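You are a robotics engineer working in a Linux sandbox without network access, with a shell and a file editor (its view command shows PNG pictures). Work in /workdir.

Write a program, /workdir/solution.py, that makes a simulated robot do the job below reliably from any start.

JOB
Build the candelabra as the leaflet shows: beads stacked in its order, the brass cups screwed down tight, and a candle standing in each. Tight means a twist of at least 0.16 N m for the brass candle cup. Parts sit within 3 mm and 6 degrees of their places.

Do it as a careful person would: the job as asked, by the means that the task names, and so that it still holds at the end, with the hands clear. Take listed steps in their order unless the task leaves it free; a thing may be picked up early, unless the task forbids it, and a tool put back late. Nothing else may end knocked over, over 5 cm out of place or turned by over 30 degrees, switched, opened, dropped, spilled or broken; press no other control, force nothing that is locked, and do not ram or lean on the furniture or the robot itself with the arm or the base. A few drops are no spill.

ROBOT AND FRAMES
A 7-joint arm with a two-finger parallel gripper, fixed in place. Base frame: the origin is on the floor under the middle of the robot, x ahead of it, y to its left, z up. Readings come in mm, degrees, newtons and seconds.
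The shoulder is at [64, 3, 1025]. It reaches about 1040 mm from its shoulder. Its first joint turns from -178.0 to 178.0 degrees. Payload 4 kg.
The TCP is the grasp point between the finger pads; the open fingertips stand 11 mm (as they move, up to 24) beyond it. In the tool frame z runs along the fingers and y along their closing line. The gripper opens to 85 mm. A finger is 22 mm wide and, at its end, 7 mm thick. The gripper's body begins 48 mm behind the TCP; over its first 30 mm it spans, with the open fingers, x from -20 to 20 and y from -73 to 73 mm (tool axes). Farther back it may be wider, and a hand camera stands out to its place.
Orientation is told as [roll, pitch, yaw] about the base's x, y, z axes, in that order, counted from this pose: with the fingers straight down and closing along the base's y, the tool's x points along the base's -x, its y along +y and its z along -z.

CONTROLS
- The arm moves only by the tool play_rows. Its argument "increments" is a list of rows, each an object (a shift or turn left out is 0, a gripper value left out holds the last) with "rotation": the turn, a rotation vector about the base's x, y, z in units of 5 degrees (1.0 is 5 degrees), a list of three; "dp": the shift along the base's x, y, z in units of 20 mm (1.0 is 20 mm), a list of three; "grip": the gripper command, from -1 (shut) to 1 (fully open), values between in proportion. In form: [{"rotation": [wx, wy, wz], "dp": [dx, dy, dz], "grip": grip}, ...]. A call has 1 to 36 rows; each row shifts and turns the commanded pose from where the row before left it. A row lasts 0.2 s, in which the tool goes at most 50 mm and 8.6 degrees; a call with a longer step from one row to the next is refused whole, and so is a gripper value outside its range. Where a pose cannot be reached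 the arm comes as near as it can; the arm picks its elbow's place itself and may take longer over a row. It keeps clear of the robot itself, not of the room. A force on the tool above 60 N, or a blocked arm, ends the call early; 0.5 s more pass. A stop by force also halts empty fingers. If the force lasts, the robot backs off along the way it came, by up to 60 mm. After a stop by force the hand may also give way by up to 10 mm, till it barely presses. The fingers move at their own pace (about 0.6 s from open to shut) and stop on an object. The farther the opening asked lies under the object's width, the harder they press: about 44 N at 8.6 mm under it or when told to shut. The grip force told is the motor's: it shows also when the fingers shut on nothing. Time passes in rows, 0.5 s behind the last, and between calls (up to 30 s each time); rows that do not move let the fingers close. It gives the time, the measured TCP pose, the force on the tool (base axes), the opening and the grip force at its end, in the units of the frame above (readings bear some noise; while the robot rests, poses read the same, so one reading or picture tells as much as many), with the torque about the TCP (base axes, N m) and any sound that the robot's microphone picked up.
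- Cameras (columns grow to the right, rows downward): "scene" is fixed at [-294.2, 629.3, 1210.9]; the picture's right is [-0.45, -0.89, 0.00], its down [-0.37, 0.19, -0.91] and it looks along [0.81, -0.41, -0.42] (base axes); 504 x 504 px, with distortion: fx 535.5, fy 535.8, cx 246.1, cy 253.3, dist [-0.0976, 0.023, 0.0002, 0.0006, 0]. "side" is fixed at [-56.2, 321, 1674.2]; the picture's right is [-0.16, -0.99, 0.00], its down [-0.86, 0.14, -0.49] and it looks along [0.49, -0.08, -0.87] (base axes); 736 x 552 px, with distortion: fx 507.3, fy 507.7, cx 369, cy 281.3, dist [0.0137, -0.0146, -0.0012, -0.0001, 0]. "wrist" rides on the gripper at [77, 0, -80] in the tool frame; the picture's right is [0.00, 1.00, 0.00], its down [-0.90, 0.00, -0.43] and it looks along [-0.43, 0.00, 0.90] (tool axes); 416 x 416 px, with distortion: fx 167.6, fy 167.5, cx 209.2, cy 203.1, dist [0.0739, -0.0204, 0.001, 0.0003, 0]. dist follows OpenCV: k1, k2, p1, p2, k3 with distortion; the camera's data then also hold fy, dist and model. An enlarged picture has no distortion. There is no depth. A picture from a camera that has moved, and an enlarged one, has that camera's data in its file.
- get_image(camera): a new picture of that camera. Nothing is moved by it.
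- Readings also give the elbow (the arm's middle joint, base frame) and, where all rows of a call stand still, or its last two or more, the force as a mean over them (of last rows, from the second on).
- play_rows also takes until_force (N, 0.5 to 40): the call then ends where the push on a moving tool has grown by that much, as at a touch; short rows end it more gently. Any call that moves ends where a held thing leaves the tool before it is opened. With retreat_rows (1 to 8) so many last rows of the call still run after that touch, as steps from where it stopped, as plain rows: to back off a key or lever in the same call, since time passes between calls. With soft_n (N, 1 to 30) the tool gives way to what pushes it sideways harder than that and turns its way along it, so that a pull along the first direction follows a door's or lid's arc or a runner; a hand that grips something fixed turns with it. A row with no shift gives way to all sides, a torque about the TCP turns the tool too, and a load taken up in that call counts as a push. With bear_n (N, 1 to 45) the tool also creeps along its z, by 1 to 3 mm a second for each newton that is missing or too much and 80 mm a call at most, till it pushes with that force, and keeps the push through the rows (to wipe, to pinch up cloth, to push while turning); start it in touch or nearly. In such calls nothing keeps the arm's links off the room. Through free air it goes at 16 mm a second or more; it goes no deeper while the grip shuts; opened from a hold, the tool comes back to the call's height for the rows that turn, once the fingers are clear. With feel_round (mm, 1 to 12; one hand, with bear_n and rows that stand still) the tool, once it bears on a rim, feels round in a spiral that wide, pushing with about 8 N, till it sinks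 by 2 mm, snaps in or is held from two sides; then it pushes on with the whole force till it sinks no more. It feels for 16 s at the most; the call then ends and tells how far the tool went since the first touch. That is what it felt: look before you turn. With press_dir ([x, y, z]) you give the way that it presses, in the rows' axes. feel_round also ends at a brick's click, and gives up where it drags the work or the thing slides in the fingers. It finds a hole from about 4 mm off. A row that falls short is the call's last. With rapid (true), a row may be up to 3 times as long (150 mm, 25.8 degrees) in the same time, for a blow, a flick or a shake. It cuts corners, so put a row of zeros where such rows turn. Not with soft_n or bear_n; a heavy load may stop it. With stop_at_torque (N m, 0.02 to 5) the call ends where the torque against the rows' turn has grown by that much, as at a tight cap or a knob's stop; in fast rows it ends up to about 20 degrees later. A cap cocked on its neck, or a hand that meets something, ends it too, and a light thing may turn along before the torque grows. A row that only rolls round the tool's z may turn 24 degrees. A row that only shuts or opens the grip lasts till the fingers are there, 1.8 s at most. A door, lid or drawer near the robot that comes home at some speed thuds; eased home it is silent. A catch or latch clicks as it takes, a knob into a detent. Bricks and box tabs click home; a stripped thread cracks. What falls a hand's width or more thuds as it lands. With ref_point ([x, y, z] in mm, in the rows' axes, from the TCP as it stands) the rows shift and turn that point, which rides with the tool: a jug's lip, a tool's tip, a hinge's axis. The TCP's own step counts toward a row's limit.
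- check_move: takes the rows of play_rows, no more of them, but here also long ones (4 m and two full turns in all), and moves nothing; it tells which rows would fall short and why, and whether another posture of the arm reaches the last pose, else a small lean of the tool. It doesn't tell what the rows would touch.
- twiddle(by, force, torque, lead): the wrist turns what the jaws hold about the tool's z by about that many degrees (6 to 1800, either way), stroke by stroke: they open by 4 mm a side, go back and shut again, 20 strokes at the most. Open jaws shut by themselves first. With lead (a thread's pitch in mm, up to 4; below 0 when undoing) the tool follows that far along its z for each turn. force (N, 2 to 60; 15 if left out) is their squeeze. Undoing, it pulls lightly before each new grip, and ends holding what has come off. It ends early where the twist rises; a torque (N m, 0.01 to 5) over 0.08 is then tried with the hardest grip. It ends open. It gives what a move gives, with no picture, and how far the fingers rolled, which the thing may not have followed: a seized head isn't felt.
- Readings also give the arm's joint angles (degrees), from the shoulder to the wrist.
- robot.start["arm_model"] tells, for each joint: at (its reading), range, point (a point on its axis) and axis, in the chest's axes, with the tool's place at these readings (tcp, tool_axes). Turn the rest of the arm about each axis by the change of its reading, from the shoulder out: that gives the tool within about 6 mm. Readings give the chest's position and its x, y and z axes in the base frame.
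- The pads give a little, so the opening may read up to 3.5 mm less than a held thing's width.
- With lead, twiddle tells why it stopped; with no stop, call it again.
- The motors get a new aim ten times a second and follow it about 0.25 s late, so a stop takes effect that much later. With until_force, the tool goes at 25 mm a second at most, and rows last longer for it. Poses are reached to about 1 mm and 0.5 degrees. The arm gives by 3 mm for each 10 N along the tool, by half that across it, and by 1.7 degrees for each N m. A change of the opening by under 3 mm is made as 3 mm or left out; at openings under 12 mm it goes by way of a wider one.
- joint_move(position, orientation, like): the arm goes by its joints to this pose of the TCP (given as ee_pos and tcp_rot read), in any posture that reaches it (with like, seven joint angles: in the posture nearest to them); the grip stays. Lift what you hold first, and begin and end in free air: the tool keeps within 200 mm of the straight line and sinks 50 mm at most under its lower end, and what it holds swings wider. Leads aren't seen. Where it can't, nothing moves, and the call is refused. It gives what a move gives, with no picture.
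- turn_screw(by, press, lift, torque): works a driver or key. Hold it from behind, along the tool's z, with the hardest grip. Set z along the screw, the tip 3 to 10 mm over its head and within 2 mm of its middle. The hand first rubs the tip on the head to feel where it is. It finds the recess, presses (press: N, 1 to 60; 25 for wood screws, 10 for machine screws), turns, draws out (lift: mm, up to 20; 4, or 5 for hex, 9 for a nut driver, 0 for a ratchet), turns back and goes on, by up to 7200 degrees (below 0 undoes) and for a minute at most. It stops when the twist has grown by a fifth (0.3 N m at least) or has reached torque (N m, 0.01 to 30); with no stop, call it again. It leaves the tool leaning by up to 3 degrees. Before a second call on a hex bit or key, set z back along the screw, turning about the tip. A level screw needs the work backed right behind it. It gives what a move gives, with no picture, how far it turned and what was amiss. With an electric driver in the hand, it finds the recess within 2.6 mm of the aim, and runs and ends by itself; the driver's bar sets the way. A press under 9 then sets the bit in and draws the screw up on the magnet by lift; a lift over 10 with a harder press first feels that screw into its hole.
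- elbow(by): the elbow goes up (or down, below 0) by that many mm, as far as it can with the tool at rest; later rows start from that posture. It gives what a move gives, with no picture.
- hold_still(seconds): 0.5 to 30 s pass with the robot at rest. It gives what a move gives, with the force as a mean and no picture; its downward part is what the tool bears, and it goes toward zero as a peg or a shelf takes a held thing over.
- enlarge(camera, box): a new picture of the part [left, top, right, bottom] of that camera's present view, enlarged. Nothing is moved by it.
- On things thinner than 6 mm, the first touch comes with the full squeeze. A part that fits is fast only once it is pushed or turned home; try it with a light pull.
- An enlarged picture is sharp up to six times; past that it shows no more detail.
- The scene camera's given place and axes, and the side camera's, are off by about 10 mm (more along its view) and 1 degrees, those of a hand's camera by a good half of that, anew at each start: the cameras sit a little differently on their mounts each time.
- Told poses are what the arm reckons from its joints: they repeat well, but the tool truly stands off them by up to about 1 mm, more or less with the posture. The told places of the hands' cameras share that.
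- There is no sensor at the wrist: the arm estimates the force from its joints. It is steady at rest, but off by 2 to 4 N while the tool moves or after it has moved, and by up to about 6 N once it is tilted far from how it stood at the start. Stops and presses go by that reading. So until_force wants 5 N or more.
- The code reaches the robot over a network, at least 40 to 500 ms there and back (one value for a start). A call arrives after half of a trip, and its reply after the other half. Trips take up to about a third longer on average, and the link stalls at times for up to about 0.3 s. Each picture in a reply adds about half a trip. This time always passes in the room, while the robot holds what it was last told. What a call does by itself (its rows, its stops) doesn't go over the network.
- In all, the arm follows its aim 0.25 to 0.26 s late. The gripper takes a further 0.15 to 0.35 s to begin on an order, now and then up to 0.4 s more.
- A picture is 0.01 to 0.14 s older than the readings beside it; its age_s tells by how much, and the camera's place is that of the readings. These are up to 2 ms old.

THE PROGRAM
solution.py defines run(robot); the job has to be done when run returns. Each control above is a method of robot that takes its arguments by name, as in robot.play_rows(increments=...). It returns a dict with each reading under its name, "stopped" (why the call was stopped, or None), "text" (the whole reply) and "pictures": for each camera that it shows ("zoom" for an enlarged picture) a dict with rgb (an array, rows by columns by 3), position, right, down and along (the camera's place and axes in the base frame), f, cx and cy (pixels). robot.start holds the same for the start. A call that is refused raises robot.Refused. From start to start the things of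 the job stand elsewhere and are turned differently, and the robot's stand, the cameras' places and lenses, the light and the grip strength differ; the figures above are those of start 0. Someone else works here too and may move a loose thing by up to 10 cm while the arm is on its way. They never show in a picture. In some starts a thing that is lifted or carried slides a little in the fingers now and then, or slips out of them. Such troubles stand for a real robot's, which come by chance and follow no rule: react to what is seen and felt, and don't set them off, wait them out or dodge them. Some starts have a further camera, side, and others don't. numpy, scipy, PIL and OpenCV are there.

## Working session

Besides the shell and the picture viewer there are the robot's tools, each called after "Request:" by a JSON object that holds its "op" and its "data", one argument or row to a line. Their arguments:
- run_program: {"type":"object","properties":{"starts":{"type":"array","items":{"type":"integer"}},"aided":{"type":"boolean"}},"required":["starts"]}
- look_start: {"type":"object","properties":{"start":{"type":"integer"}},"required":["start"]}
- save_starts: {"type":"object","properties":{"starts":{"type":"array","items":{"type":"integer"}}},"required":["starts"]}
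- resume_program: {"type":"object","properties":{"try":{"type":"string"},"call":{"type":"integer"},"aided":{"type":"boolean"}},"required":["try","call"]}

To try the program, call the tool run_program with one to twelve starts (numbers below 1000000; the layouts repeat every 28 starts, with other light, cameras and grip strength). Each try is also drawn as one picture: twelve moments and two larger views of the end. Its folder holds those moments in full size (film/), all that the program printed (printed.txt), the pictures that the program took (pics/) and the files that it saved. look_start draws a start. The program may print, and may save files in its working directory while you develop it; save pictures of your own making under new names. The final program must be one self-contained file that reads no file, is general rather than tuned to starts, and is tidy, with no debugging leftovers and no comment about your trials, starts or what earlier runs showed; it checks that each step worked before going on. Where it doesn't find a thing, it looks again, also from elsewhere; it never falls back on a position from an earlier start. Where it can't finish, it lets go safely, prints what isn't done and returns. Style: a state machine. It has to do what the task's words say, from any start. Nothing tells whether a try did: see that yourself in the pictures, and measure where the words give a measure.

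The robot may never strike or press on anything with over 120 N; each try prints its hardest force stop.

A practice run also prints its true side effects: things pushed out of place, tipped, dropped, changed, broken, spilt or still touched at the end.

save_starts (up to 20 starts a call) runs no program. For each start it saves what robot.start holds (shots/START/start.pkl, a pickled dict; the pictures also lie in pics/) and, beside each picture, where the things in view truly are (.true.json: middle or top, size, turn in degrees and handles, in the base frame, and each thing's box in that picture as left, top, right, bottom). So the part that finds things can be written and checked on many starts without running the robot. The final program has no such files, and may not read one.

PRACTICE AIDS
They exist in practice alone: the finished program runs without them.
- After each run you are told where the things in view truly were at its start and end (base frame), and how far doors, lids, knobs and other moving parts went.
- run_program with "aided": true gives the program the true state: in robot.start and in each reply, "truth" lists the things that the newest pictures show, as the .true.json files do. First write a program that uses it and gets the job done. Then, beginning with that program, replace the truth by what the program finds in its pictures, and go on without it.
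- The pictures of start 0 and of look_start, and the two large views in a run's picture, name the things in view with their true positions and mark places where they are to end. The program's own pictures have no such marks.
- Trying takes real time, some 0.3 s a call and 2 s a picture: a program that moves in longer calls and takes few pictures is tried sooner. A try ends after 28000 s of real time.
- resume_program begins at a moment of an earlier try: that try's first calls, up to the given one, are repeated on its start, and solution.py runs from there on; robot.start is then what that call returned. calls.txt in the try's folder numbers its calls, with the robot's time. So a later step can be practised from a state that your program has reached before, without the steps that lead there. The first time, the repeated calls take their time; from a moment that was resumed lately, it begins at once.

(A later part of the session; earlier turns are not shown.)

```bash
cd /workdir; wc -l src/*.py; ls dev runs; cat src/a_geometry.py src/b_kit.py src/c_camera.py
```

```text
  126 src/a_geometry.py
   89 src/b_kit.py
   87 src/c_camera.py
  148 src/d_fit.py
  233 src/e_arm.py
  124 src/f_charts.py
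  107 src/g_world.py
  130 src/h_base.py
  189 src/i_find.py
  208 src/j_plan.py
  412 src/k_job.py
 1853 total
dev:
__pycache__
cal0.py
cal1.py
ex.py
rig.py
sv.py
t1.py
t10.py
t11.py
t2.py
t3.py
t4.py
t5.py
t6.py
t7.py
t8.py
t9.py
tools.py

runs:
003_start13
004_start0
005_start7
005_start9
006_start7
007_start6
008_start7
009_start7
010_start7
011_start7
012_start7
013_start7
014_start7
015_start0
015_start7
016_start7
017_start0
017_start19
017_start27
017_start5
017_start7
017_start9
018_start19
019_start0
019_start1
019_start10
019_start11
019_start2
019_start3
019_start4
019_start5
019_start6
019_start7
019_start8
019_start9
"""Build the bead candelabra: thread the beads, screw on the cups, stand the candles in them.

Everything is measured with the wrist camera, which the program calibrates on the patterned
base. Lengths are in mm and angles in radians unless a name says otherwise.
"""
import functools
import itertools
from dataclasses import dataclass

import cv2
import numpy as np
from scipy.optimize import least_squares
from scipy.spatial.transform import Rotation

# ----------------------------------------------------------------------------- geometry

X_AXIS, Y_AXIS, UP = np.eye(3)
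DEG = np.pi / 180


def norm(v):
    return np.linalg.norm(v, axis=-1)


def unit(v):
    v = np.asarray(v, float)
    return v / np.maximum(norm(v), 1e-12)[..., None]


def wrap(angle, period=2 * np.pi):
    return (angle + period / 2) % period - period / 2


def heading(angle):
    return np.array([np.cos(angle), np.sin(angle), 0.0])


def azimuth(v):
    return np.arctan2(v[1], v[0])


def angle_between(a, b):
    return np.arccos(np.clip(unit(a) @ unit(b), -1, 1))


def turn(vector):
    """The rotation matrix of a rotation vector."""
    return cv2.Rodrigues(np.asarray(vector, float))[0]


def turn_vector(R):
    return Rotation.from_matrix(R).as_rotvec()


def swing(a, b):
    """The shortest rotation that takes direction a to direction b."""
    axis = np.cross(a, b)
    if norm(axis) < 1e-9:
        axis = np.cross(a, X_AXIS if abs(a[0]) < 0.9 else Y_AXIS)
    return turn(unit(axis) * angle_between(a, b))


class Pose:
    """A rigid placement: position p and rotation R."""

    def __init__(self, p=(0, 0, 0), R=None):
        self.p = np.array(p, float)
        self.R = np.eye(3) if R is None else R

    @property
    def axis(self):
        return self.R[:, 2]

    def __matmul__(self, other):
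        return Pose(self.p + self.R @ other.p, self.R @ other.R)

    def inverse(self):
        return Pose(-self.R.T @ self.p, self.R.T)

    def apply(self, points):
        return np.asarray(points, float) @ self.R.T + self.p

    def local(self, points):
        return (np.asarray(points, float) - self.p) @ self.R

    def shifted(self, shift):
        return Pose(self.p + shift, self.R)

    def nudged(self, step):
        """Shifted by step[:3] and turned about its own position by step[3:]."""
        return Pose(self.p + step[:3], turn(step[3:]) @ self.R)

    def spun(self, about, angle):
        """Turned round the z axis of another pose."""
        return about @ Pose(R=turn(UP * angle)) @ about.inverse() @ self

    def offset_from(self, other):
        return np.r_[self.p - other.p, turn_vector(self.R @ other.R.T)]


def crossing(a, a_rays, b, b_rays):
    """Where rays from a come nearest to their partners from b, and how near."""
    across = np.cross(a_rays, b_rays)
    run = np.einsum("ij,ij->i", np.cross(b - a, b_rays), across) / np.einsum("ij,ij->i", across, across)
    return a + a_rays * run[:, None], abs(unit(across) @ (b - a))


def ring(radius, z, count, phase=0.0):
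    a = phase + np.arange(count) * 2 * np.pi / count
    return np.c_[radius * np.cos(a), radius * np.sin(a), np.full(count, float(z))]


def grid(*axes):
    return np.stack(np.meshgrid(*axes, indexing="ij"), -1).reshape(-1, len(axes))


def spaced(low, high, step):
    return np.linspace(low, high, max(2, int(np.ceil(abs(high - low) / step)) + 1))


BOX_CORNERS = grid(*[[False, True]] * 3)


def ramp(x, low, high):
    return np.clip((x - low) / (high - low), 0, 1)


# ----------------------------------------------------------------------------- the kit

class Solid:
    """A rigid thing made of convex pieces, each given by its corners."""

    sides, holes = 0, ()

    def __init__(self, *pieces):
        self.pieces, self.corners = pieces, np.concatenate(pieces)
        self.size = norm(self.corners).max()


class Shape(Solid):
    """A convex part, given by its outline (radius, z) about its bore; sides > 0 makes a prism.

    holes are (radius, z, facing, dark) circles, seen from the end that they face.
    grip_band is the stretch of z where the jaws can take it; flips tells whether its ends are alike.
    rests are the tilts of its bore, in degrees, at which it can lie on a table.
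    """

    def __init__(self, outline, grip_band, sides=0, holes=(), flips=True, rests=(0, 90)):
        self.outline = np.array(outline, float)
        self.grip_band, self.sides, self.holes, self.flips, self.rests = grip_band, sides, holes, flips, rests
        self.bottom, self.top = self.outline[0, 1], self.outline[-1, 1]
        self.width = 2 * self.outline[:, 0].max()
        count, phase = (sides, np.pi / sides) if sides else (40, 0.0)
        self.radius = self.width / 2 / np.cos(phase)
        self.rings = [ring(r / np.cos(phase), z, count, phase) for r, z in self.outline]
        super().__init__(np.concatenate(self.rings))
        self.skin = self.surface(4.0)

    def surface(self, step):
        """Points spread over the surface, as a round body."""
        points = []
        outline = np.r_[[[0, self.bottom]], self.outline * [2 * self.radius / self.width, 1], [[0, self.top]]]
        for a, b in zip(outline, outline[1:]):
            for t in spaced(0, 1, step / norm(b - a))[1:]:
                r, z = a + (b - a) * t
                points.append(ring(r, z, max(1, int(2 * np.pi * r / step))))
        return np.concatenate(points)


def bead_shape(outline, grip_band, sides=0, **more):
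    depth = outline[-1][1] - 1.6
    return Shape(outline, grip_band, sides, [(4.6, depth, 1, True), (4.6, -depth, -1, True)], **more)


CONE = bead_shape([(21.2, -12), (22, -11), (22, -3.8), (11, 12)], (-11, -4), flips=False, rests=(0, 90, 125, 180))
BALL = bead_shape([(np.sqrt(17.5 ** 2 - z * z), z) for z in np.linspace(-14, 14, 11)], (-3, 3))
DISC = bead_shape([(21.5, -8), (23, -3.5), (23, 3.5), (21.5, 8)], (-4, 4))
CUBE = bead_shape([(14, -13), (15, -12), (15, 12), (14, 13)], (-12, 12), 4)
HEXAGON = bead_shape([(18, -10), (19, -9), (19, 9), (18, 10)], (-9, 9), 6)
CUP = Shape([(9, -17), (14.45, -11.5), (14.45, 16.4), (13.8, 17)], (-6, 16),
            holes=[(11.4, 16, 1, False), (4, -17, -1, True)], flips=False, rests=(0, 90, 180))
CANDLE = Shape([(10, -52), (11, -50.5), (11, 42), (8.6, 47), (3.3, 51.5)], (8, 42), flips=False)
CANDLE.skin = np.r_[CANDLE.skin, [[0, 0, 57], [0, 0, 62]]]     # the wick
CUP_DEPTH, THREAD_PITCH = 20.3, 1.25

BEADS = {"cone": CONE, "ball": BALL, "disc": DISC, "cube": CUBE, "hexagon": HEXAGON}

# Each rod's place along the base and its height.
RODS = {"short": (-100.0, 75.0), "medium": (100.0, 93.0), "tall": (0.0, 125.0)}

ROD_SET = Solid(*[np.r_[ring(4, 0, 16), ring(4, height - 1, 16), ring(3.2, height, 16)] + place * X_AXIS
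                  for place, height in RODS.values()])

# The leaflet's steps 2 to 6.
THREADING = [
    ("short", "teal", "cone"), ("tall", "purple", "hexagon"), ("medium", "red", "cone"),
    ("short", "yellow", "ball"), ("tall", "pink", "ball"), ("medium", "yellow", "cube"),
    ("short", "red", "disc"), ("tall", "green", "cube"), ("medium", "blue", "disc"),
    ("tall", "orange", "disc"), ("medium", "white", "hexagon"),
    ("tall", "blue", "ball"),
]

BASE_SIZE, BASE_HEIGHT = (310.0, 80.0), 32.0
MAT_SIZE, MAT_THICKNESS = (800.0, 340.0), 10.0
RACK_SIZE, RACK_HEIGHT, RACK_DEPTH, RACK_PITCH = (162.0, 42.0), 20.0, 16.0, 55.0
LEAFLET_SIZE, LEAFLET_LEAN = (470.0, 330.0), 60 * DEG
TABLE_REACH = 575.0     # the hand keeps within this of the mat's middle, along the mat

# Hue in degrees, its tolerance, the least and the most saturation; white has no hue.
COLOURS = {
    "red": (358, 9, 0.42, 1), "orange": (22, 9, 0.45, 1), "brass": (39, 13, 0.36, 1), "yellow": (49, 9, 0.40, 1),
    "green": (128, 22, 0.25, 1), "teal": (178, 17, 0.28, 1), "blue": (222, 14, 0.36, 1),
    "purple": (270, 17, 0.25, 1), "pink": (335, 13, 0.20, 1),
    "wax": (46, 15, 0.095, 0.195), "wood": (38, 14, 0.10, 0.36), "white": None,
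}

# ----------------------------------------------------------------------------- pictures

class View:
    """One picture with the camera's pose; mount is the correction of that pose."""

    def __init__(self, picture, mount=None, balance=(1, 1, 1)):
        self.rgb = picture["rgb"]
        axes = np.array([picture["right"], picture["down"], picture["along"]], float).T
        self.told = Pose(picture["position"], Rotation.from_matrix(axes).as_matrix())
        self.pose = self.told @ mount if mount else self.told
        self.K = np.array([[picture["f"], 0, picture["cx"]],
                           [0, picture.get("fy", picture["f"]), picture["cy"]], [0, 0, 1.0]])
        self.enlarged = "dist" not in picture
        if not self.enlarged:
            maps = cv2.initUndistortRectifyMap(self.K, np.asarray(picture["dist"], float), None, self.K,
                                               self.rgb.shape[1::-1], cv2.CV_32FC1)
            self.rgb = cv2.remap(self.rgb, *maps, cv2.INTER_CUBIC, borderMode=cv2.BORDER_REPLICATE)
        self.focal, self.centre = np.diag(self.K)[:2], self.K[:2, 2]
        self.balance = np.float32(balance)
        self.tool = self.opening = self.subject = None
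        self._layers = {}

    def project(self, points):
        local = self.pose.local(points)
        return local[..., :2] / np.maximum(local[..., 2:], 1e-3) * self.focal + self.centre

    def scale_at(self, point):
        """Pixels per mm at this point."""
        return self.focal[0] / max(self.pose.local(point)[2], 1.0)

    def rays(self, pixels):
        flat = (np.asarray(pixels, float) - self.centre) / self.focal
        return unit(np.concatenate([flat, np.ones_like(flat[..., :1])], -1) @ self.pose.R.T)

    def on_plane(self, pixels, point, normal=UP):
        rays = self.rays(pixels)
        return self.pose.p + rays * ((point - self.pose.p) @ normal / (rays @ normal))[..., None]

    def inside(self, pixels, margin=2):
        height, width = self.rgb.shape[:2]
        u, v = pixels[..., 0], pixels[..., 1]
        return (u > margin) & (u < width - 1 - margin) & (v > margin) & (v < height - 1 - margin)

    def sees(self, pixels):
        """Which of these pixels (rows by columns by 2) lie in the picture and beside the hand."""
        return self.inside(pixels, 8) & (sample(self.hand_mask(), pixels) == 0)

    def hand_mask(self):
        """The pixels that the robot's own hand covers."""
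        if "hand" not in self._layers:
            mask = np.zeros(self.rgb.shape[:2], np.uint8)
            for low, high in zip(*hand_boxes(self.opening)[:, :-3]):
                corners = self.tool.apply(box_corners(low - 1.5, high + 1.5))
                pixels = np.clip(self.project(corners), -8000, 8000).astype(np.int32)
                cv2.fillConvexPoly(mask, cv2.convexHull(pixels), 1)
            self._layers["hand"] = mask
        return self._layers["hand"]

    def smooth(self):
        """The white-balanced, lightly smoothed picture, from 0 to about 1."""
        if "smooth" not in self._layers:
            image = self.rgb.astype(np.float32) * (self.balance / 255)
            self._layers["smooth"] = cv2.GaussianBlur(image, (0, 0), 0.8)
        return self._layers["smooth"]

    def likeness(self, colour):
        """How well each pixel matches the named colour, from 0 to 1."""
        if colour not in self._layers:
            hue, saturation, value = cv2.split(cv2.cvtColor(self.smooth(), cv2.COLOR_RGB2HSV))
            if COLOURS[colour] is None:
                match = ramp(saturation, 0.20, 0.12) * ramp(value, 0.35, 0.55)
            else:
                middle, spread, least, most = COLOURS[colour]
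                match = (ramp(abs(wrap(hue - middle, 360)), 1.5 * spread, spread) * ramp(value, 0.08, 0.16)
                         * ramp(saturation, 0.7 * least, least) * ramp(saturation, 1.2 * most, most))
            self._layers[colour] = match.astype(np.float32)
        return self._layers[colour]

    def sample(self, image, points):
        """The image's values where these world points (rows by columns by 3) are seen."""
        return sample(image, self.project(points))


def sample(image, pixels):
    return cv2.remap(image, pixels.astype(np.float32), None, cv2.INTER_LINEAR)
```

```bash
cd /workdir; cat src/d_fit.py src/e_arm.py
```

```text
# ----------------------------------------------------------------------------- fitting shapes to edges

OUTLINE, BORE, CREASE = range(3)


@dataclass
class Fit:
    pose: Pose
    score: float      # evidence for this pose, to compare it with others
    support: float    # the share of the visible outline that lies on an edge of the right colour


def silhouette(corners, view, step):
    """Evenly spread points on the outline of a convex piece, and the outline's direction at each."""
    hull = corners[cv2.convexHull(view.project(corners).astype(np.float32), returnPoints=False)[:, 0]]
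    hull = np.r_[hull, hull[:1]]
    run = np.r_[0, np.cumsum(norm(np.diff(view.project(hull), axis=0)))]
    count = int(np.clip(run[-1] / view.scale_at(corners.mean(0)) / step, 12, 200))
    at = (np.arange(count) + 0.5) * run[-1] / count
    i = np.searchsorted(run, at) - 1
    along = hull[i + 1] - hull[i]
    return hull[i] + along * ((at - run[i]) / (run[i + 1] - run[i]))[:, None], along


def model_edges(shape, pose, view, step, creases):
    """Points on the edges that the view should show: 3D points, outward pixel normals, kinds."""
    parts = [silhouette(pose.apply(piece), view, step) + (OUTLINE,) for piece in shape.pieces]
    eye = pose.local(view.pose.p)
    for radius, z, facing, dark in shape.holes:
        sight = unit(eye - z * UP)
        if sight[2] * facing > 0.35:
            points = ring(radius, z, int(np.clip(2 * np.pi * radius / step * 1.5, 10, 60)))
            if dark and sight[2] * facing < 0.7:
                points = points[points[:, :2] @ sight[:2] < 0.4 * radius]
            along = np.cross(UP, points) * -np.sign(sight[2])
            parts.append((pose.apply(points), along @ pose.R.T, BORE if dark else CREASE))
    if creases:
        parts += [(pose.apply(p), a @ pose.R.T, CREASE) for p, a in prism_creases(shape, eye, step)]
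    points = np.concatenate([p[0] for p in parts])
    tangents = unit(view.project(points + 0.01 * unit(np.concatenate([p[1] for p in parts]))) - view.project(points))
    kinds = np.concatenate([np.full(len(p[0]), p[2]) for p in parts])
    return points, tangents[:, ::-1] * [1, -1], kinds


def prism_creases(shape, eye, step):
    """The edges between those faces of a prism that both look toward the eye."""
    lower, upper = (shape.rings[0] + shape.rings[1]) / 2, (shape.rings[-1] + shape.rings[-2]) / 2
    normals = ring(1, 0, shape.sides)
    seen = np.einsum("ij,ij->i", normals, unit(eye - normals * shape.width / 2)) > 0.12
    rim = upper if eye[2] > 0 else lower
    lines = [(rim[k - 1], rim[k]) for k in range(shape.sides) if seen[k] and abs(eye[2]) > shape.top + 10]
    lines += [(lower[k - 1], upper[k - 1]) for k in range(shape.sides) if seen[k] and seen[k - 1]]
    for a, b in lines:
        t = spaced(0.12, 0.88, step / norm(b - a))[:, None]
        yield a + (b - a) * t, np.tile(b - a, (len(t), 1))


def edge_responses(view, colour, pixels, normals, kinds, offsets):
    """How much each place along each normal looks like the edge that is sought there."""
    spots = pixels[:, None] + normals[:, None] * np.r_[offsets[0] + np.arange(-4, 0) * (offsets[1] - offsets[0]),
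                                                        offsets,
                                                        offsets[-1] + np.arange(1, 5) * (offsets[1] - offsets[0])
                                                        ][None, :, None]
    rgb, like = sample(view.smooth(), spots), sample(view.likeness(colour), spots)
    grey = rgb.mean(-1)
    contrast = norm(rgb[:, 5:-3] - rgb[:, 3:-5]) / (grey[:, 5:-3] + grey[:, 3:-5] + 0.3)

    def sides(x):
        return (x[:, :-8] + x[:, 1:-7] + x[:, 2:-6]) / 3, (x[:, 8:] + x[:, 7:-1] + x[:, 6:-2]) / 3

    (like_in, like_out), (grey_in, grey_out) = sides(like), sides(grey)
    pale = colour in ("white", "wax")
    outline = like_in * (1 - like_out * (0.35 if pale else 0.9))
    bore = ramp(grey_in / (grey_out + 0.02), 0.92, 0.6) * (0.3 + 0.7 * like_out)
    gate = np.choose(kinds[:, None], [outline, bore, 0.7 * np.minimum(like_in, like_out)])
    return gate * contrast / (contrast + (0.03 if pale else 0.08)), contrast


def edge_terms(shape, colour, pose, view, reach, hidden):
    """Per edge point: its miss in mm, its weight, its derivative by the pose, and how well it sits."""
    step = 2.0 if reach < 2 else 4.0
    points, normals, kinds = model_edges(shape, pose, view, step, colour == "white" and shape.sides)
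    pixels = view.project(points)
    keep = view.inside(pixels, 5)
    if hidden:
        keep &= ~hidden(view, points)
    if keep.sum() < 4:
        return None
    points, normals, kinds, pixels = points[keep], normals[keep], kinds[keep], pixels[keep]
    scale = view.scale_at(pose.p)
    pitch = max(1.0, reach * scale / 14)
    half = int(np.ceil(reach * scale / pitch)) + 1
    offsets = np.arange(-half, half + 1) * pitch
    response, contrast = edge_responses(view, colour, pixels, normals, kinds, offsets)
    peaks = (contrast[:, 1:-1] >= contrast[:, :-2]) & (contrast[:, 1:-1] >= contrast[:, 2:])
    response = response[:, 1:-1] * peaks
    best = np.argmax(response * np.exp(-0.5 * (offsets[1:-1] / (reach * scale)) ** 2), 1)
    rows = np.arange(len(best))
    a, b, c = (contrast[rows, best + k] for k in range(3))
    miss = (offsets[best + 1] + pitch * np.clip(0.5 * (c - a) / (2 * b - a - c + 1e-9), -0.5, 0.5)) / scale
    strength = response[rows, best]
    local = view.pose.local(points)
    slope = np.c_[normals, -np.einsum("ij,ij->i", normals, local[:, :2] / local[:, 2:])] @ view.pose.R.T
    slope *= (view.focal[0] / scale / local[:, 2])[:, None]
    jacobian = np.c_[slope, np.cross(points - pose.p, slope)]
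    tolerance = max(0.3 * reach, 0.6 / scale)
    weight = step * strength / (1 + (miss / tolerance) ** 2)
    sits = strength * np.exp(-0.5 * (miss / (1.5 * tolerance)) ** 2)
    return miss, weight, jacobian, sits, kinds, step


def refine(shape, colour, pose, views, reaches, prior=None, hidden=None):
    """Slide the shape onto the pictures' edges, searching as far as each reach in turn.

    prior is (pose, 6 x 6 stiffness); hidden(view, points) tells which points can't be seen.
    """
    damping = np.diag([0.3] * 3 + [0.6 * shape.size ** 2] * 3)
    score = support = 0.0
    for reach in reaches:
        terms = [t for t in (edge_terms(shape, colour, pose, v, reach, hidden) for v in views) if t]
        if not terms:
            return Fit(pose, -np.inf, 0.0)
        miss, weight, jacobian, sits, kinds = (np.concatenate(x) for x in list(zip(*terms))[:5])
        normal = jacobian.T @ (jacobian * weight[:, None]) + damping * min(1.0, reach / 3)
        pull = jacobian.T @ (weight * miss)
        if prior:
            normal = normal + prior[1]
            pull = pull - prior[1] @ pose.offset_from(prior[0])
        pose = pose.nudged(np.linalg.solve(normal, pull))
        support = np.mean(ramp(sits[kinds == OUTLINE], 0.1, 0.4)) if (kinds == OUTLINE).any() else 0.0
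        score = terms[0][5] * np.sum((sits - 0.2) * np.choose(kinds, [1.0, 1.5, 0.7])) / len(views)
    return Fit(pose, score, support)


def best_fit(shape, colour, guesses, views, prior, hidden=None, reach=6.0):
    """Refine all guesses roughly and the most promising ones finely; prior(guess) gives each one's prior."""
    rough = [(refine(shape, colour, guess, views, (reach, reach, 4, 3, 2, 2), prior(guess), hidden), guess)
             for guess in guesses]
    rough.sort(key=lambda pair: -pair[0].score)
    fine = [refine(shape, colour, fit.pose, views, (2, 1.5, 1.5, 1, 1, 0.8, 0.8), prior(guess), hidden)
            for fit, guess in rough[:4]]
    return max(fine, key=lambda fit: fit.score)


def stiffness(pose, shift, rise, tilt, spin):
    """A prior for refine(): how far the pose may shift, rise, tilt and spin, as standard deviations."""
    return pose, np.diag(1 / np.square([shift, shift, rise, tilt, tilt, spin]))

# ----------------------------------------------------------------------------- the arm and its hand

TOOL_DOWN = np.diag([-1.0, 1.0, -1.0])
CAMERA_LEAN = 25.48 * DEG
CAMERA = Pose([76.95, 0, -79.6], np.array([[0, 1, 0], [-np.cos(CAMERA_LEAN), 0, -np.sin(CAMERA_LEAN)],
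                                           [-np.sin(CAMERA_LEAN), 0, np.cos(CAMERA_LEAN)]]).T)
FULL_OPENING = 85.0
FELL_SHORT = "the move fell short"


def fingertip(opening):
    """How far the fingertips stand beyond the TCP."""
    return np.sqrt(57.5 ** 2 - (opening / 2 - 5.5) ** 2) - 33


@functools.lru_cache(256)
def hand_boxes(opening):
    """The low and the high corners of the hand's boxes in the tool frame.

    The first eight are the fingers, and the last three lie behind the camera.
    """
    inner, tip = opening / 2, fingertip(opening)
    finger = [((-11, inner, tip - 38), (11, inner + 7.5, tip)),
              ((-8, inner + 7, tip - 38), (8, inner + 14, tip - 6)),
              ((-14, inner - 1, tip - 55), (14, inner + 32, tip - 38)),
              ((-20, min(inner, 10), -102), (20, max(inner + 32, 56 + 0.2 * opening), tip - 55 - 0.12 * opening))]
    mirrored = [((a[0], -b[1], a[2]), (b[0], -a[1], b[2])) for a, b in finger]
    body = [((-20, -40, -102), (20, 40, -48)),
            ((-55, -19, -126), (-28, 19, -79)),
            ((-42, -42, -320), (42, 42, -100)),
            ((62, -15, -120), (100, 15, -78)),
            ((30, -46, -170), (80, 46, -108))]
    return np.array(finger + mirrored + body, float).transpose(1, 0, 2)


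def box_corners(low, high):
    return np.where(BOX_CORNERS[:, None], high, low).reshape(-1, 3)


def box_distance(points, low, high):
    """How near the points come to the boxes."""
    return norm(np.maximum(np.maximum(low - points[:, None], points[:, None] - high), 0)).min(initial=np.inf)


def tool_rotation(camera_side, lean=0.0):
    """The tool pointing down with its camera toward camera_side, then leaned so that the camera rises."""
    return turn(UP * (camera_side - np.pi)) @ TOOL_DOWN @ turn(Y_AXIS * lean)


def aimed(R, point, distance):
    """The tool pose with this rotation from which the camera sees point at that distance, clear of the fingers."""
    camera = Pose(R=R) @ CAMERA
    return Pose(point - distance * camera.R @ unit([0, -0.12, 1]) - camera.p, R)


class Trouble(Exception):
    """A step did not go as planned."""


class Arm:
    """Moves and readings, and a model of what the arm can reach with its elbow up."""

    def __init__(self, robot):
        self.robot = robot
        start, model = robot.start, robot.start["arm_model"]
        points = np.array(model["point"])
        self.shoulder = np.array(start["chest position"]) + [points[0, 0], points[0, 1], points[1, 2]]
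        self.upper, self.lower = norm(points[3] - points[1]), norm(points[5] - points[3])
        self.hand = norm(model["tcp"] - points[5])
        self.lens = start["pictures"]["wrist"]
        self.mount, self.balance = Pose(), np.ones(3)
        self.read(start)

    def read(self, reply):
        """Take over a reply's readings; aim is the commanded pose, tool the measured one."""
        turned = Rotation.from_euler("xyz", reply["tcp_rot"], degrees=True).as_matrix()
        self.aim = self.tool = Pose(reply["ee_pos"], turned @ TOOL_DOWN)
        self.joints = np.array(reply["joint angles"]) * DEG
        self.opening, self.squeeze = reply["grip_width"], reply["gripper_force"]
        return reply

    def posture(self, tool):
        """The joint angles for this pose, or None where the wrist is out of reach."""
        wrist = tool.p - self.hand * tool.axis - self.shoulder
        span = norm(wrist)
        if not 270 < span < self.upper + self.lower - 8:
            return None
        elbow = np.arccos((span ** 2 - self.upper ** 2 - self.lower ** 2) / (2 * self.upper * self.lower))
        lift = np.arctan2(norm(wrist[:2]), wrist[2]) - np.arctan2(
            self.lower * np.sin(elbow), self.upper + self.lower * np.cos(elbow))
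        M = (turn(UP * azimuth(wrist)) @ turn(Y_AXIS * (lift + elbow))).T @ tool.R
        return np.array([azimuth(wrist), lift, 0, elbow, -np.arctan2(M[1, 2], M[0, 2]),
                         np.arccos(np.clip(M[2, 2], -1, 1)), -np.arctan2(-M[2, 1], M[2, 0])])

    def reaches(self, tool, roll=142 * DEG):
        q = self.posture(tool)
        return (q is not None and q[1] > -12 * DEG and abs(q[4]) < 90 * DEG
                and 15 * DEG < q[5] < 110 * DEG and abs(q[6]) < roll)

    def within_reach(self, tool):
        """This pose, leaned toward or away from the robot as little as it takes; None if that is no help."""
        hinge = np.cross(unit((tool.p - self.shoulder) * [1, 1, 0]), UP)
        for degrees in sorted(range(-40, 41), key=abs):
            leaned = Pose(tool.p, turn(hinge * degrees * DEG) @ tool.R)
            if self.reaches(leaned, np.pi):
                return leaned
        return None

    def coordinates(self, tool, roll=0.0):
        """Position, lean (two values) and a spin that doesn't wrap within the last joint's range."""
        lean = swing(-UP, tool.axis)
        facing = azimuth(tool.p - self.shoulder - self.hand * tool.axis) + roll
        return np.r_[tool.p, turn_vector(lean)[:2], facing + wrap(azimuth(lean.T @ tool.R[:, 0]) - facing)]

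    def leg(self, a, b):
        """The poses from coordinates a to b, or None where one is out of reach."""
        count = int(max(norm(b[:3] - a[:3]) / 42, (norm(b[3:5] - a[3:5]) + abs(b[5] - a[5])) / (8 * DEG))) + 1
        poses = [self.within_reach(Pose(c[:3], turn([c[3], c[4], 0]) @ tool_rotation(c[5])))
                 for c in np.linspace(a, b, count + 1)[1:]]
        return poses if all(poses) else None

    def route(self, goal, room):
        """The lowest way to goal (up, across, down) on which room(pose), the clearance, is enough."""
        a, b = self.coordinates(self.aim, self.joints[6]), self.coordinates(goal)
        tight = min(room(self.aim), room(goal), 4.0) - 1.5
        wanted = 22.0 if norm(b[:3] - a[:3]) > 40 or norm(b[3:] - a[3:]) > 20 * DEG else tight
        best, best_room = None, tight
        for height in min(a[2], b[2]) + np.arange(0, 400, 25):
            over_a, over_b = (np.r_[c[:2], max(c[2], height), c[3:]] for c in (a, b))
            rise = self.leg(a, over_a) if height > a[2] else []
            sink = self.leg(over_b, b) if height > b[2] else []
            across = self.leg(over_a, over_b)
            if None in (rise, across, sink):
                continue
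            least = min(map(room, (rise or [self.aim])[-1:] + across))
            if least > best_room and all(room(pose) > tight for pose in rise + sink):
                best, best_room = rise + rise[-1:] + across + across[-1:] * bool(sink) + sink, least
                if least >= wanted:
                    break
        if best is None:
            raise Trouble("no free way")
        return best

    def play(self, poses, opening=None, step=45.0, **options):
        """Go through these poses; returns why a stop ended the move early, or None."""
        path = [self.aim]
        for pose in poses:
            offset, start = pose.offset_from(path[-1]), path[-1]
            count = int(max(norm(offset[:3]) / step, norm(offset[3:]) / (8.3 * DEG))) + 1
            path += [start.nudged(offset * (k + 1) / count) for k in range(count)]
        for first in range(1, len(path), 36):
            chunk = [self.aim] + path[first:first + 36]
            offsets = [b.offset_from(a) for a, b in zip(chunk, chunk[1:])]
            rows = [{"dp": (o[:3] / 20).tolist(), "rotation": (o[3:] / (5 * DEG)).tolist()} for o in offsets]
            if opening is not None:
                rows[0]["grip"] = float(np.clip(2 * opening / FULL_OPENING - 1, -1, 1))
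            reply = self.read(self.robot.play_rows(increments=rows, **options))
            if reply["stopped"]:
                return reply["stopped"]
            if any(key.startswith("out of reach") for key in reply):
                return FELL_SHORT
            miss = self.tool.offset_from(chunk[-1])
            self.aim = chunk[-1].nudged(0.25 * miss) if norm(miss[:3]) < 2.5 else chunk[-1]
        return None

    def move(self, pose, opening=None, step=25.0):
        """A straight move that has to run to its end."""
        stop = self.play([pose], opening, step)
        if stop:
            raise Trouble(stop)

    def settle(self, pose):
        """Move to pose, then make up for what the arm missed it by."""
        self.move(pose, step=12.0)
        miss = pose.offset_from(self.tool)
        if 0.3 < norm(miss[:3]) < 3:
            self.move(self.aim.nudged(miss))

    def touch(self, pose, force, step=4.0):
        """A straight move that ends at a touch; tells whether it did."""
        stop = self.play([pose], step=step, until_force=force)
        if stop and "force" not in stop:
            raise Trouble(stop)
        return stop is not None

    def travel(self, goal, room, opening=None):
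        for _ in range(3):
            self.raise_elbow(35 * DEG)
            stop = self.play(self.route(goal, room), opening)
            if stop is None:
                return
            if stop != FELL_SHORT:
                break
            self.raise_elbow(0.0)
        raise Trouble(stop)

    def raise_elbow(self, slack):
        """Bring the elbow back on top once it has drifted aside by more than slack."""
        if abs(self.joints[2] * np.sin(self.joints[3])) > slack:
            self.read(self.robot.elbow(by=250))

    def jump(self, goal):
        """Go to goal by the joints, in the usual posture; tells whether that was possible."""
        angles = Rotation.from_matrix(goal.R @ TOOL_DOWN).as_euler("xyz", degrees=True)
        try:
            self.read(self.robot.joint_move(position=goal.p.tolist(), orientation=angles.tolist(),
                                            like=(self.posture(goal) / DEG).tolist()))
        except self.robot.Refused:
            return False
        return norm(self.tool.p - goal.p) < 10

    def jaws(self, opening):
        self.play([self.aim], opening)

    def picture(self, point, radius=None):
        """A wrist picture of what is at point, enlarged to the radius round it if one is given."""
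        if radius is None:
            picture = self.robot.get_image(camera="wrist")["pictures"]["wrist"]
        else:
            lens, side = self.lens, self.lens["rgb"].shape[0]
            local = (self.tool @ CAMERA @ self.mount).local(point)
            flat = local[:2] / local[2]
            k1, k2 = lens["dist"][:2]
            middle = [lens["cx"], lens["cy"]] + lens["f"] * flat * (1 + k1 * flat @ flat + k2 * (flat @ flat) ** 2)
            half = np.clip(lens["f"] * radius / local[2] * (1 + 0.5 * flat @ flat), side / 12, side / 2)
            middle = np.clip(middle, half, side - half)
            box = np.round(np.r_[middle - half, middle + half]).astype(int).tolist()
            picture = self.robot.enlarge(camera="wrist", box=box)["pictures"]["zoom"]
        view = View(picture, self.mount, self.balance)
        view.tool, view.opening, view.subject = view.told @ CAMERA.inverse(), self.opening, point
        return view
```

```bash
cd /workdir; cat src/f_charts.py src/g_world.py src/h_base.py
```

```text
# ----------------------------------------------------------------------------- charts of the table

class Chart:
    """A square grid in the xy plane of a pose, on which pictures are laid."""

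    def __init__(self, pose, half, step):
        self.pose, self.half, self.step = pose, half, step
        ticks = np.arange(-half, half + step / 2, step)
        x, y = np.meshgrid(ticks, ticks)
        self.points = pose.apply(np.dstack([x, y, np.zeros_like(x)]))

    def point(self, cells):
        flat = np.asarray(cells, float) * self.step - self.half
        return self.pose.apply(np.concatenate([flat, np.zeros_like(flat[..., :1])], -1))

    def blend(self, views, feature):
        """The mean of feature(view) over the views that see each cell, and their number."""
        total, count = 0.0, 0.0
        for view in views:
            pixels = view.project(self.points)
            seen = view.sees(pixels)
            total, count = total + seen * sample(feature(view), pixels), count + seen
        return np.float32(total / np.maximum(count, 1)), count

    def column(self, views, colour, heights):
        """How much of this colour stands over each cell, at these heights."""
        charts = [Chart(self.pose @ Pose(UP * height), self.half, self.step) for height in heights]
        return np.mean([chart.blend(views, lambda view: view.likeness(colour))[0] for chart in charts], 0)

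    def spots(self, image, radius, allowed, least, count):
        """The points of the strongest blobs of about this radius, among the allowed cells."""
        sharp, blurred = (cv2.GaussianBlur(image, (0, 0), k * radius / self.step) for k in (0.7, 1.8))
        contrast = sharp - blurred
        peaks = contrast == cv2.dilate(contrast, np.ones([int(30 / self.step) | 1] * 2))
        rows, columns = np.nonzero(peaks & allowed & (contrast > least))
        strongest = np.argsort(-contrast[rows, columns])[:count]
        return list(self.points[rows[strongest], columns[strongest]])

    def best_match(self, image, template, reach, yaws):
        """The pose and the response of template(along, across), a kernel, where it fits the image best."""
        x, y = np.meshgrid(*[np.arange(-int(reach / self.step), int(reach / self.step) + 1) * self.step] * 2)
        best = None
        for yaw in yaws:
            kernel = np.float32(template(x * np.cos(yaw) + y * np.sin(yaw), y * np.cos(yaw) - x * np.sin(yaw)))
            _, score, _, cell = cv2.minMaxLoc(cv2.filter2D(image, -1, kernel, borderType=cv2.BORDER_CONSTANT))
            if best is None or score > best[1]:
                best = Pose(self.point(cell), self.pose.R @ turn(UP * yaw)), score
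        return best

    def best_rectangle(self, image, size, band, yaws, depth=1000.0):
        """The rectangle that, down to depth from its edge, stands out most from a band round it."""
        def template(along, across):
            beyond = np.maximum(abs(along) - size[0] / 2, abs(across) - size[1] / 2)
            core, body, whole = (ramp(beyond - edge, self.step / 2, -self.step / 2) for edge in (-depth, 0, band))
            inner, outer = body - core, whole - body
            return inner / inner.sum() - outer / outer.sum()

        return self.best_match(image, template, norm(size) / 2 + 1.5 * band, yaws)

    def best_row(self, image, pitch, radius, yaws):
        """The row of three round spots that stands out most from rings round them."""
        def template(along, across):
            apart = np.min([np.hypot(along - k * pitch, across) for k in (-1, 0, 1)], 0)
            inner, outer = (np.exp(-0.5 * (apart / (k * radius)) ** 2) for k in (0.6, 1.5))
            return inner / inner.sum() - outer / outer.sum()

        return self.best_match(image, template, pitch + 4 * radius, yaws)


def white_balance(views):
    """The gains that make the bright, plain surfaces in these pictures grey."""
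    pixels = np.concatenate([view.rgb[::4, ::4].reshape(-1, 3) for view in views]).astype(float)
    brightest = pixels.max(1)
    plain = (pixels.min(1) > 0.72 * brightest) & (brightest < 250) & (brightest > np.percentile(brightest, 65))
    white = np.median(pixels[plain], 0)
    return white.mean() / white


def shade(view):
    """Each pixel's brightness as a share of the picture's white."""
    grey = view.smooth().mean(-1)
    return grey / np.percentile(grey[::4, ::4], 93)


def speckle(view):
    """High on the base's dark terrazzo."""
    grey = shade(view)
    mean = cv2.GaussianBlur(grey, (0, 0), 2.5)
    grain = cv2.GaussianBlur(norm(view.smooth() - cv2.GaussianBlur(view.smooth(), (0, 0), 1.5)), (0, 0), 1.5)
    return np.float32(ramp(grain / (mean + 0.05), 0.02, 0.08) * ramp(mean, 0.65, 0.5) * ramp(mean, 0.1, 0.2))


def matness(view):
    """High on the blue-grey mat."""
    grey, rgb = shade(view), view.smooth() + 0.01
    blueness = rgb[..., 2] / rgb[..., 0]
    return np.float32(ramp(grey, 0.88, 0.72) * ramp(grey, 0.18, 0.3) * ramp(blueness, 0.88, 1.0))


def paleness(view):
    """High on white things, and higher still on a dark bore or crease among white."""
    rgb, grey = view.smooth(), shade(view)
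    plain = ramp(np.ptp(rgb, axis=-1) / rgb.max(), 0.14, 0.07)
    side = int(14 * view.scale_at(view.subject)) | 1
    filled = cv2.morphologyEx(grey, cv2.MORPH_CLOSE, np.ones((side, side)))
    return np.float32(plain * ramp(filled, 0.7, 0.9) * (1 + 12 * (filled - grey)))


def colourfulness(view):
    rgb = view.smooth()
    chroma = rgb.max(-1) - rgb.min(-1)
    return cv2.GaussianBlur(chroma, (0, 0), 2) - cv2.GaussianBlur(chroma, (0, 0), 6)


def clutter_height(views, centre):
    """The height at which the coloured things in different pictures fall on each other."""
    def agreement(z):
        chart = Chart(Pose([centre[0], centre[1], z]), 1000, 10)
        layers = [chart.blend([view], features.get)[0] for view in views]
        return sum(np.sum(a * b) for a, b in itertools.combinations(layers, 2))

    features = {view: colourfulness(view) for view in views}
    return max(np.arange(centre[2] - 450, centre[2] - 100, 8), key=agreement)

# ----------------------------------------------------------------------------- what stands on the table

@dataclass(eq=False)
class Part:
    name: str
    shape: Shape
    colour: str
    pose: Pose = None       # where it was last seen; None while it is held or lost
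    placed: bool = False


def slab(size, depth, step=5.0):
    """Points on the top and the sides of a block whose top is centred on the origin."""
    points = grid(spaced(-size[0] / 2, size[0] / 2, step), spaced(-size[1] / 2, size[1] / 2, step),
                  spaced(-depth, 0, step))
    return points[(points[:, 2] == 0) | (abs(points[:, :2]) == np.array(size) / 2).any(1)]


def on_base(points, margin=0.0):
    """Which of these points (in the base's own frame) lie within its rounded outline."""
    straight = (BASE_SIZE[0] - BASE_SIZE[1]) / 2
    return np.hypot(np.maximum(abs(points[..., 0]) - straight, 0), points[..., 1]) < BASE_SIZE[1] / 2 + margin


class World:
    """The poses of the things: of a part's centre, else of a top's middle. The mat's y points away from the robot."""

    def __init__(self):
        self.mat = self.base = self.rack = self.leaflet = None
        self.parts = [Part(f"{colour} {name}", BEADS[name], colour) for _, colour, name in THREADING]
        self.parts += [Part("cup", CUP, "brass") for _ in RODS] + [Part("candle", CANDLE, "wax") for _ in RODS]

    def tip(self, rod):
        return self.base @ Pose([RODS[rod][0], 0, RODS[rod][1]])

    def floor(self, points, margin=0.0):
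        """The height of the mat or the table under these points."""
        over_mat = (abs(self.mat.local(points)[..., :2]) < np.array(MAT_SIZE) / 2 + margin).all(-1)
        return self.mat.p[2] - MAT_THICKNESS * ~over_mat

    def ground(self, points):
        """The height of what a loose part would lie on at these points."""
        local = self.base.local(points)
        return np.where(on_base(local), points[..., 2] - local[..., 2] / self.base.axis[2], self.floor(points))

    def level_with(self, part):
        """Take the floor's height from a part that stands flat on it, as the arm's reckoning varies with its posture."""
        foot = part.pose.apply(part.shape.corners)[:, 2].min()
        gap = foot - self.floor(part.pose.p)
        if abs(part.pose.axis[2]) > np.cos(3 * DEG) and abs(gap) < 2.5 and part.shape is not CANDLE:
            self.mat = self.mat.shifted(UP * (part.pose.p[2] - part.shape.top - self.floor(part.pose.p)))

    def rack_places(self):
        return [self.rack @ Pose([k * RACK_PITCH, 0, -RACK_DEPTH - CANDLE.bottom]) for k in (-1, 0, 1)]

    def in_rack(self, points):
        if not self.rack:
            return np.zeros(points.shape[:-1], bool)
        local = self.rack.local(points)
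        return (abs(local[..., :2]) < np.array(RACK_SIZE) / 2).all(-1) & (local[..., 2] < 3)

    def obstacles(self, without=None):
        clouds = [part.pose.apply(part.shape.skin) for part in self.parts if part.pose and part is not without]
        if self.base:
            block = grid(spaced(-155, 155, 5), spaced(-40, 40, 5), [0, -8, -16, -24])
            block = block[on_base(block, 1.5) & ((block[:, 2] == 0) | ~on_base(block, -4))]
            clouds += [self.base.apply(block)] + [self.tip(rod).apply(ring(4, -depth, 5)) for rod in RODS
                                                  for depth in spaced(0, RODS[rod][1], 4)]
        if self.rack:
            clouds.append(self.rack.apply(slab(RACK_SIZE, RACK_HEIGHT)))
        if self.leaflet:
            clouds.append(self.leaflet.apply(slab(LEAFLET_SIZE, 0.0, 10.0)))
        return np.concatenate(clouds + [np.zeros((0, 3))])


class Room:
    """Tells how far the hand, with what it holds, stays from everything else."""

    def __init__(self, world, without=None):
        self.world, self.points = world, world.obstacles(without)

    def clearance(self, tool, opening, load=None):
        """load is the held part's corners in the tool frame."""
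        low, high = hand_boxes(opening)
        if load is not None:
            low, high = np.r_[low, [load.min(0)]], np.r_[high, [load.max(0)]]
        corners = tool.apply(box_corners(low, high))
        near = self.points[((self.points > corners.min(0) - 30) & (self.points < corners.max(0) + 30)).all(1)]
        return min(30.0, self.headroom(corners) + 4, TABLE_REACH - abs(self.world.mat.local(corners)[:, 0]).max(),
                   box_distance(tool.local(near), low, high))

    def headroom(self, points):
        """How far the points stay above the mat and the table."""
        return (points[:, 2] - self.world.floor(points, 3.0)).min()

    def gripping(self, tool, width, opening):
        """The clearance while the jaws go between these two openings; the fingertips may skim the floor."""
        if self.headroom(tool.apply(box_corners(*hand_boxes(width)))) < 1.0:
            return 0.0
        return min(self.clearance(tool, opening), self.clearance(tool, width))

    def blocking(self, eye, point):
        """How many points of other things lie about the line of sight from eye to point."""
        way = unit(eye - point)
        along = (self.points - point) @ way
        return np.sum((along > 15) & (norm(self.points - point - along[:, None] * way) < 18))


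# ----------------------------------------------------------------------------- the base and the camera's mount

ENOUGH_MATCHES = 15


def features(image, mask):
    """The places and descriptors of the SIFT features in an image that runs from 0 to 1."""
    sift = cv2.SIFT_create(contrastThreshold=0.03, enable_precise_upscale=True)
    keys, looks = sift.detectAndCompute(np.uint8(255 * np.clip(image, 0, 1)), np.uint8(mask))
    return np.array([key.pt for key in keys]).reshape(-1, 2), looks


def flat_matches(first, second, tolerance):
    """The indices of those features of two images that match and lie on one plane."""
    none = np.zeros((2, 0), int)
    if min(len(first[0]), len(second[0])) < ENOUGH_MATCHES:
        return none
    pairs = np.array([(a.queryIdx, a.trainIdx) for a, b in cv2.BFMatcher().knnMatch(first[1], second[1], k=2)
                      if a.distance < 0.75 * b.distance], int).reshape(-1, 2)
    pairs = pairs[np.unique(pairs[:, 1], return_index=True)[1]]
    if len(pairs) < ENOUGH_MATCHES:
        return none
    _, agree = cv2.findHomography(first[0][pairs[:, 0]], second[0][pairs[:, 1]], cv2.RANSAC, tolerance)
    return pairs[agree.ravel() > 0].T if agree.sum() >= ENOUGH_MATCHES else none


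def most_likely(misses, count):
    """The unknowns that keep themselves and misses(x) small, all in standard deviations; outliers count little."""
    return least_squares(lambda x: np.r_[2 * np.arcsinh(misses(x) / 2), x], np.zeros(count)).x


def laid_on(chart, view):
    """The view's brightness laid on the chart, and which cells it sees."""
    pixels = view.project(chart.points)
    grey = view.rgb.mean(-1, dtype=np.float32)
    return sample(grey / np.percentile(grey, 99), pixels), view.sees(pixels)


def flecks(view, base, margin):
    """The features on and round the base's top: their cells, descriptors and pixels in the view."""
    chart = Chart(base, BASE_SIZE[0] / 2 + margin, 0.6)
    image, seen = laid_on(chart, view)
    cells, looks = features(image, seen & on_base(base.local(chart.points), margin))
    return cells, looks, view.project(chart.point(cells))


def calibrate(views, base, ruler=None):
    """Find the camera's mount and the plane of the base's top, which make its flecks fall on each other.

    ruler holds the feet of the outer rods as the views now place them; their true distance is known.
    Each view may stand a little off its told pose; the views are left at their best poses.
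    """
    found = [flecks(view, base, 25.0) for view in views]
    anchor = max(found, key=lambda own: sum(flat_matches(own, other, 1.2).size for other in found if other is not own))
    pixels = np.full((len(views), len(anchor[0]), 2), np.nan)
    for row, own in zip(pixels, found):
        mine, theirs = flat_matches(own, anchor, 1.2)
        row[theirs] = own[2][mine]
    pixels = pixels[:, np.isfinite(pixels[..., 0]).sum(0) >= 3]
    if ruler is not None:
        pixels = np.concatenate([[view.project(ruler) for view in views], pixels], 1)
    seen = np.isfinite(pixels[..., 0])
    if (seen.sum(1) >= 25).sum() < 4:
        raise Trouble("the base's pattern isn't seen well enough")
    scale = np.r_[[8.0] * 3, [0.02] * 3, 20, 0.2, 0.2, ([0.4] * 3 + [0.06 * DEG] * 3) * len(views)]

    def arrange(x):
        x = x * scale
        mount = Pose().nudged(x[:6])
        for view, error in zip(views, x[9:].reshape(-1, 6)):
            view.pose = (view.told @ mount).nudged(error)
        return mount, base.nudged(np.r_[0, 0, x[6:9], 0])

    def misses(x):
        top = arrange(x)[1]
        points = np.nanmean([view.on_plane(own, top.p, top.axis) for view, own in zip(views, pixels)], 0)
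        stretch = 0.0 if ruler is None else norm(points[0] - points[1]) - (RODS["medium"][0] - RODS["short"][0])
        return np.r_[([view.project(points) for view in views] - pixels)[seen].ravel() / 0.25, stretch / 0.1]

    return arrange(most_likely(misses, len(scale)))


def fit_base(views, top):
    """The pose of the base in the plane of top, from its bare rods."""
    chart = Chart(top, 180, 1.0)
    rough, _ = chart.best_row(chart.column(views, "brass", (30, 45, 60, 70)), RODS["medium"][0], 4.0,
                              np.arange(-15, 15.1, 0.75) * DEG)
    guesses = [rough @ Pose(R=turn(UP * yaw)) for yaw in (0, np.pi)]
    fit = best_fit(ROD_SET, "brass", guesses, views, lambda guess: stiffness(guess, 50, 0.05, 0.02 * DEG, 1), reach=3.0)
    if fit.support < 0.4:
        raise Trouble("the rods aren't seen")
    return fit.pose


def outer_feet(views, base):
    """Where the two outer rods stand on the base, each measured by itself."""
    prior = stiffness(base, 50, 0.01, 1e-5, 1e-5)
    return np.array([refine(Solid(piece), "brass", base, views, (1.5, 1, 1, 0.8), prior).pose.apply([place, 0, 0])
                     for piece, (place, _) in zip(ROD_SET.pieces, RODS.values()) if place])


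class Pattern:
    """The flecks on the base's top, by which one picture tells where the base is."""

    def __init__(self, views, base):
        chart = Chart(base, BASE_SIZE[0] / 2, 0.6)
        layers = np.ma.array([np.ma.array(image, mask=~seen) for image, seen in (laid_on(chart, v) for v in views)])
        self.flecks = features(np.ma.median(layers, 0).filled(0), on_base(base.local(chart.points), -2))
        self.points, self.base = base.local(chart.point(self.flecks[0])), base

    def locate(self, views, base, margin, slack):
        """The base's pose, sought within margin of this one; slack is how far it may have risen, in mm."""
        sights = []
        for view in views:
            own = flecks(view, base, margin)
            mine, theirs = flat_matches(own, self.flecks, 1.5)
            if len(mine):
                sights.append((view, own[2][mine], self.points[theirs]))
        if not sights:
            return None
        scale = np.array([100, 100, slack, slack / 500, slack / 500, 1])

        def misses(x):
            pose = base.nudged(x * scale)
            return np.concatenate([(view.project(pose.apply(points)) - pixels).ravel() / 0.5
                                   for view, pixels, points in sights])

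        return base.nudged(most_likely(misses, 6) * scale)
```

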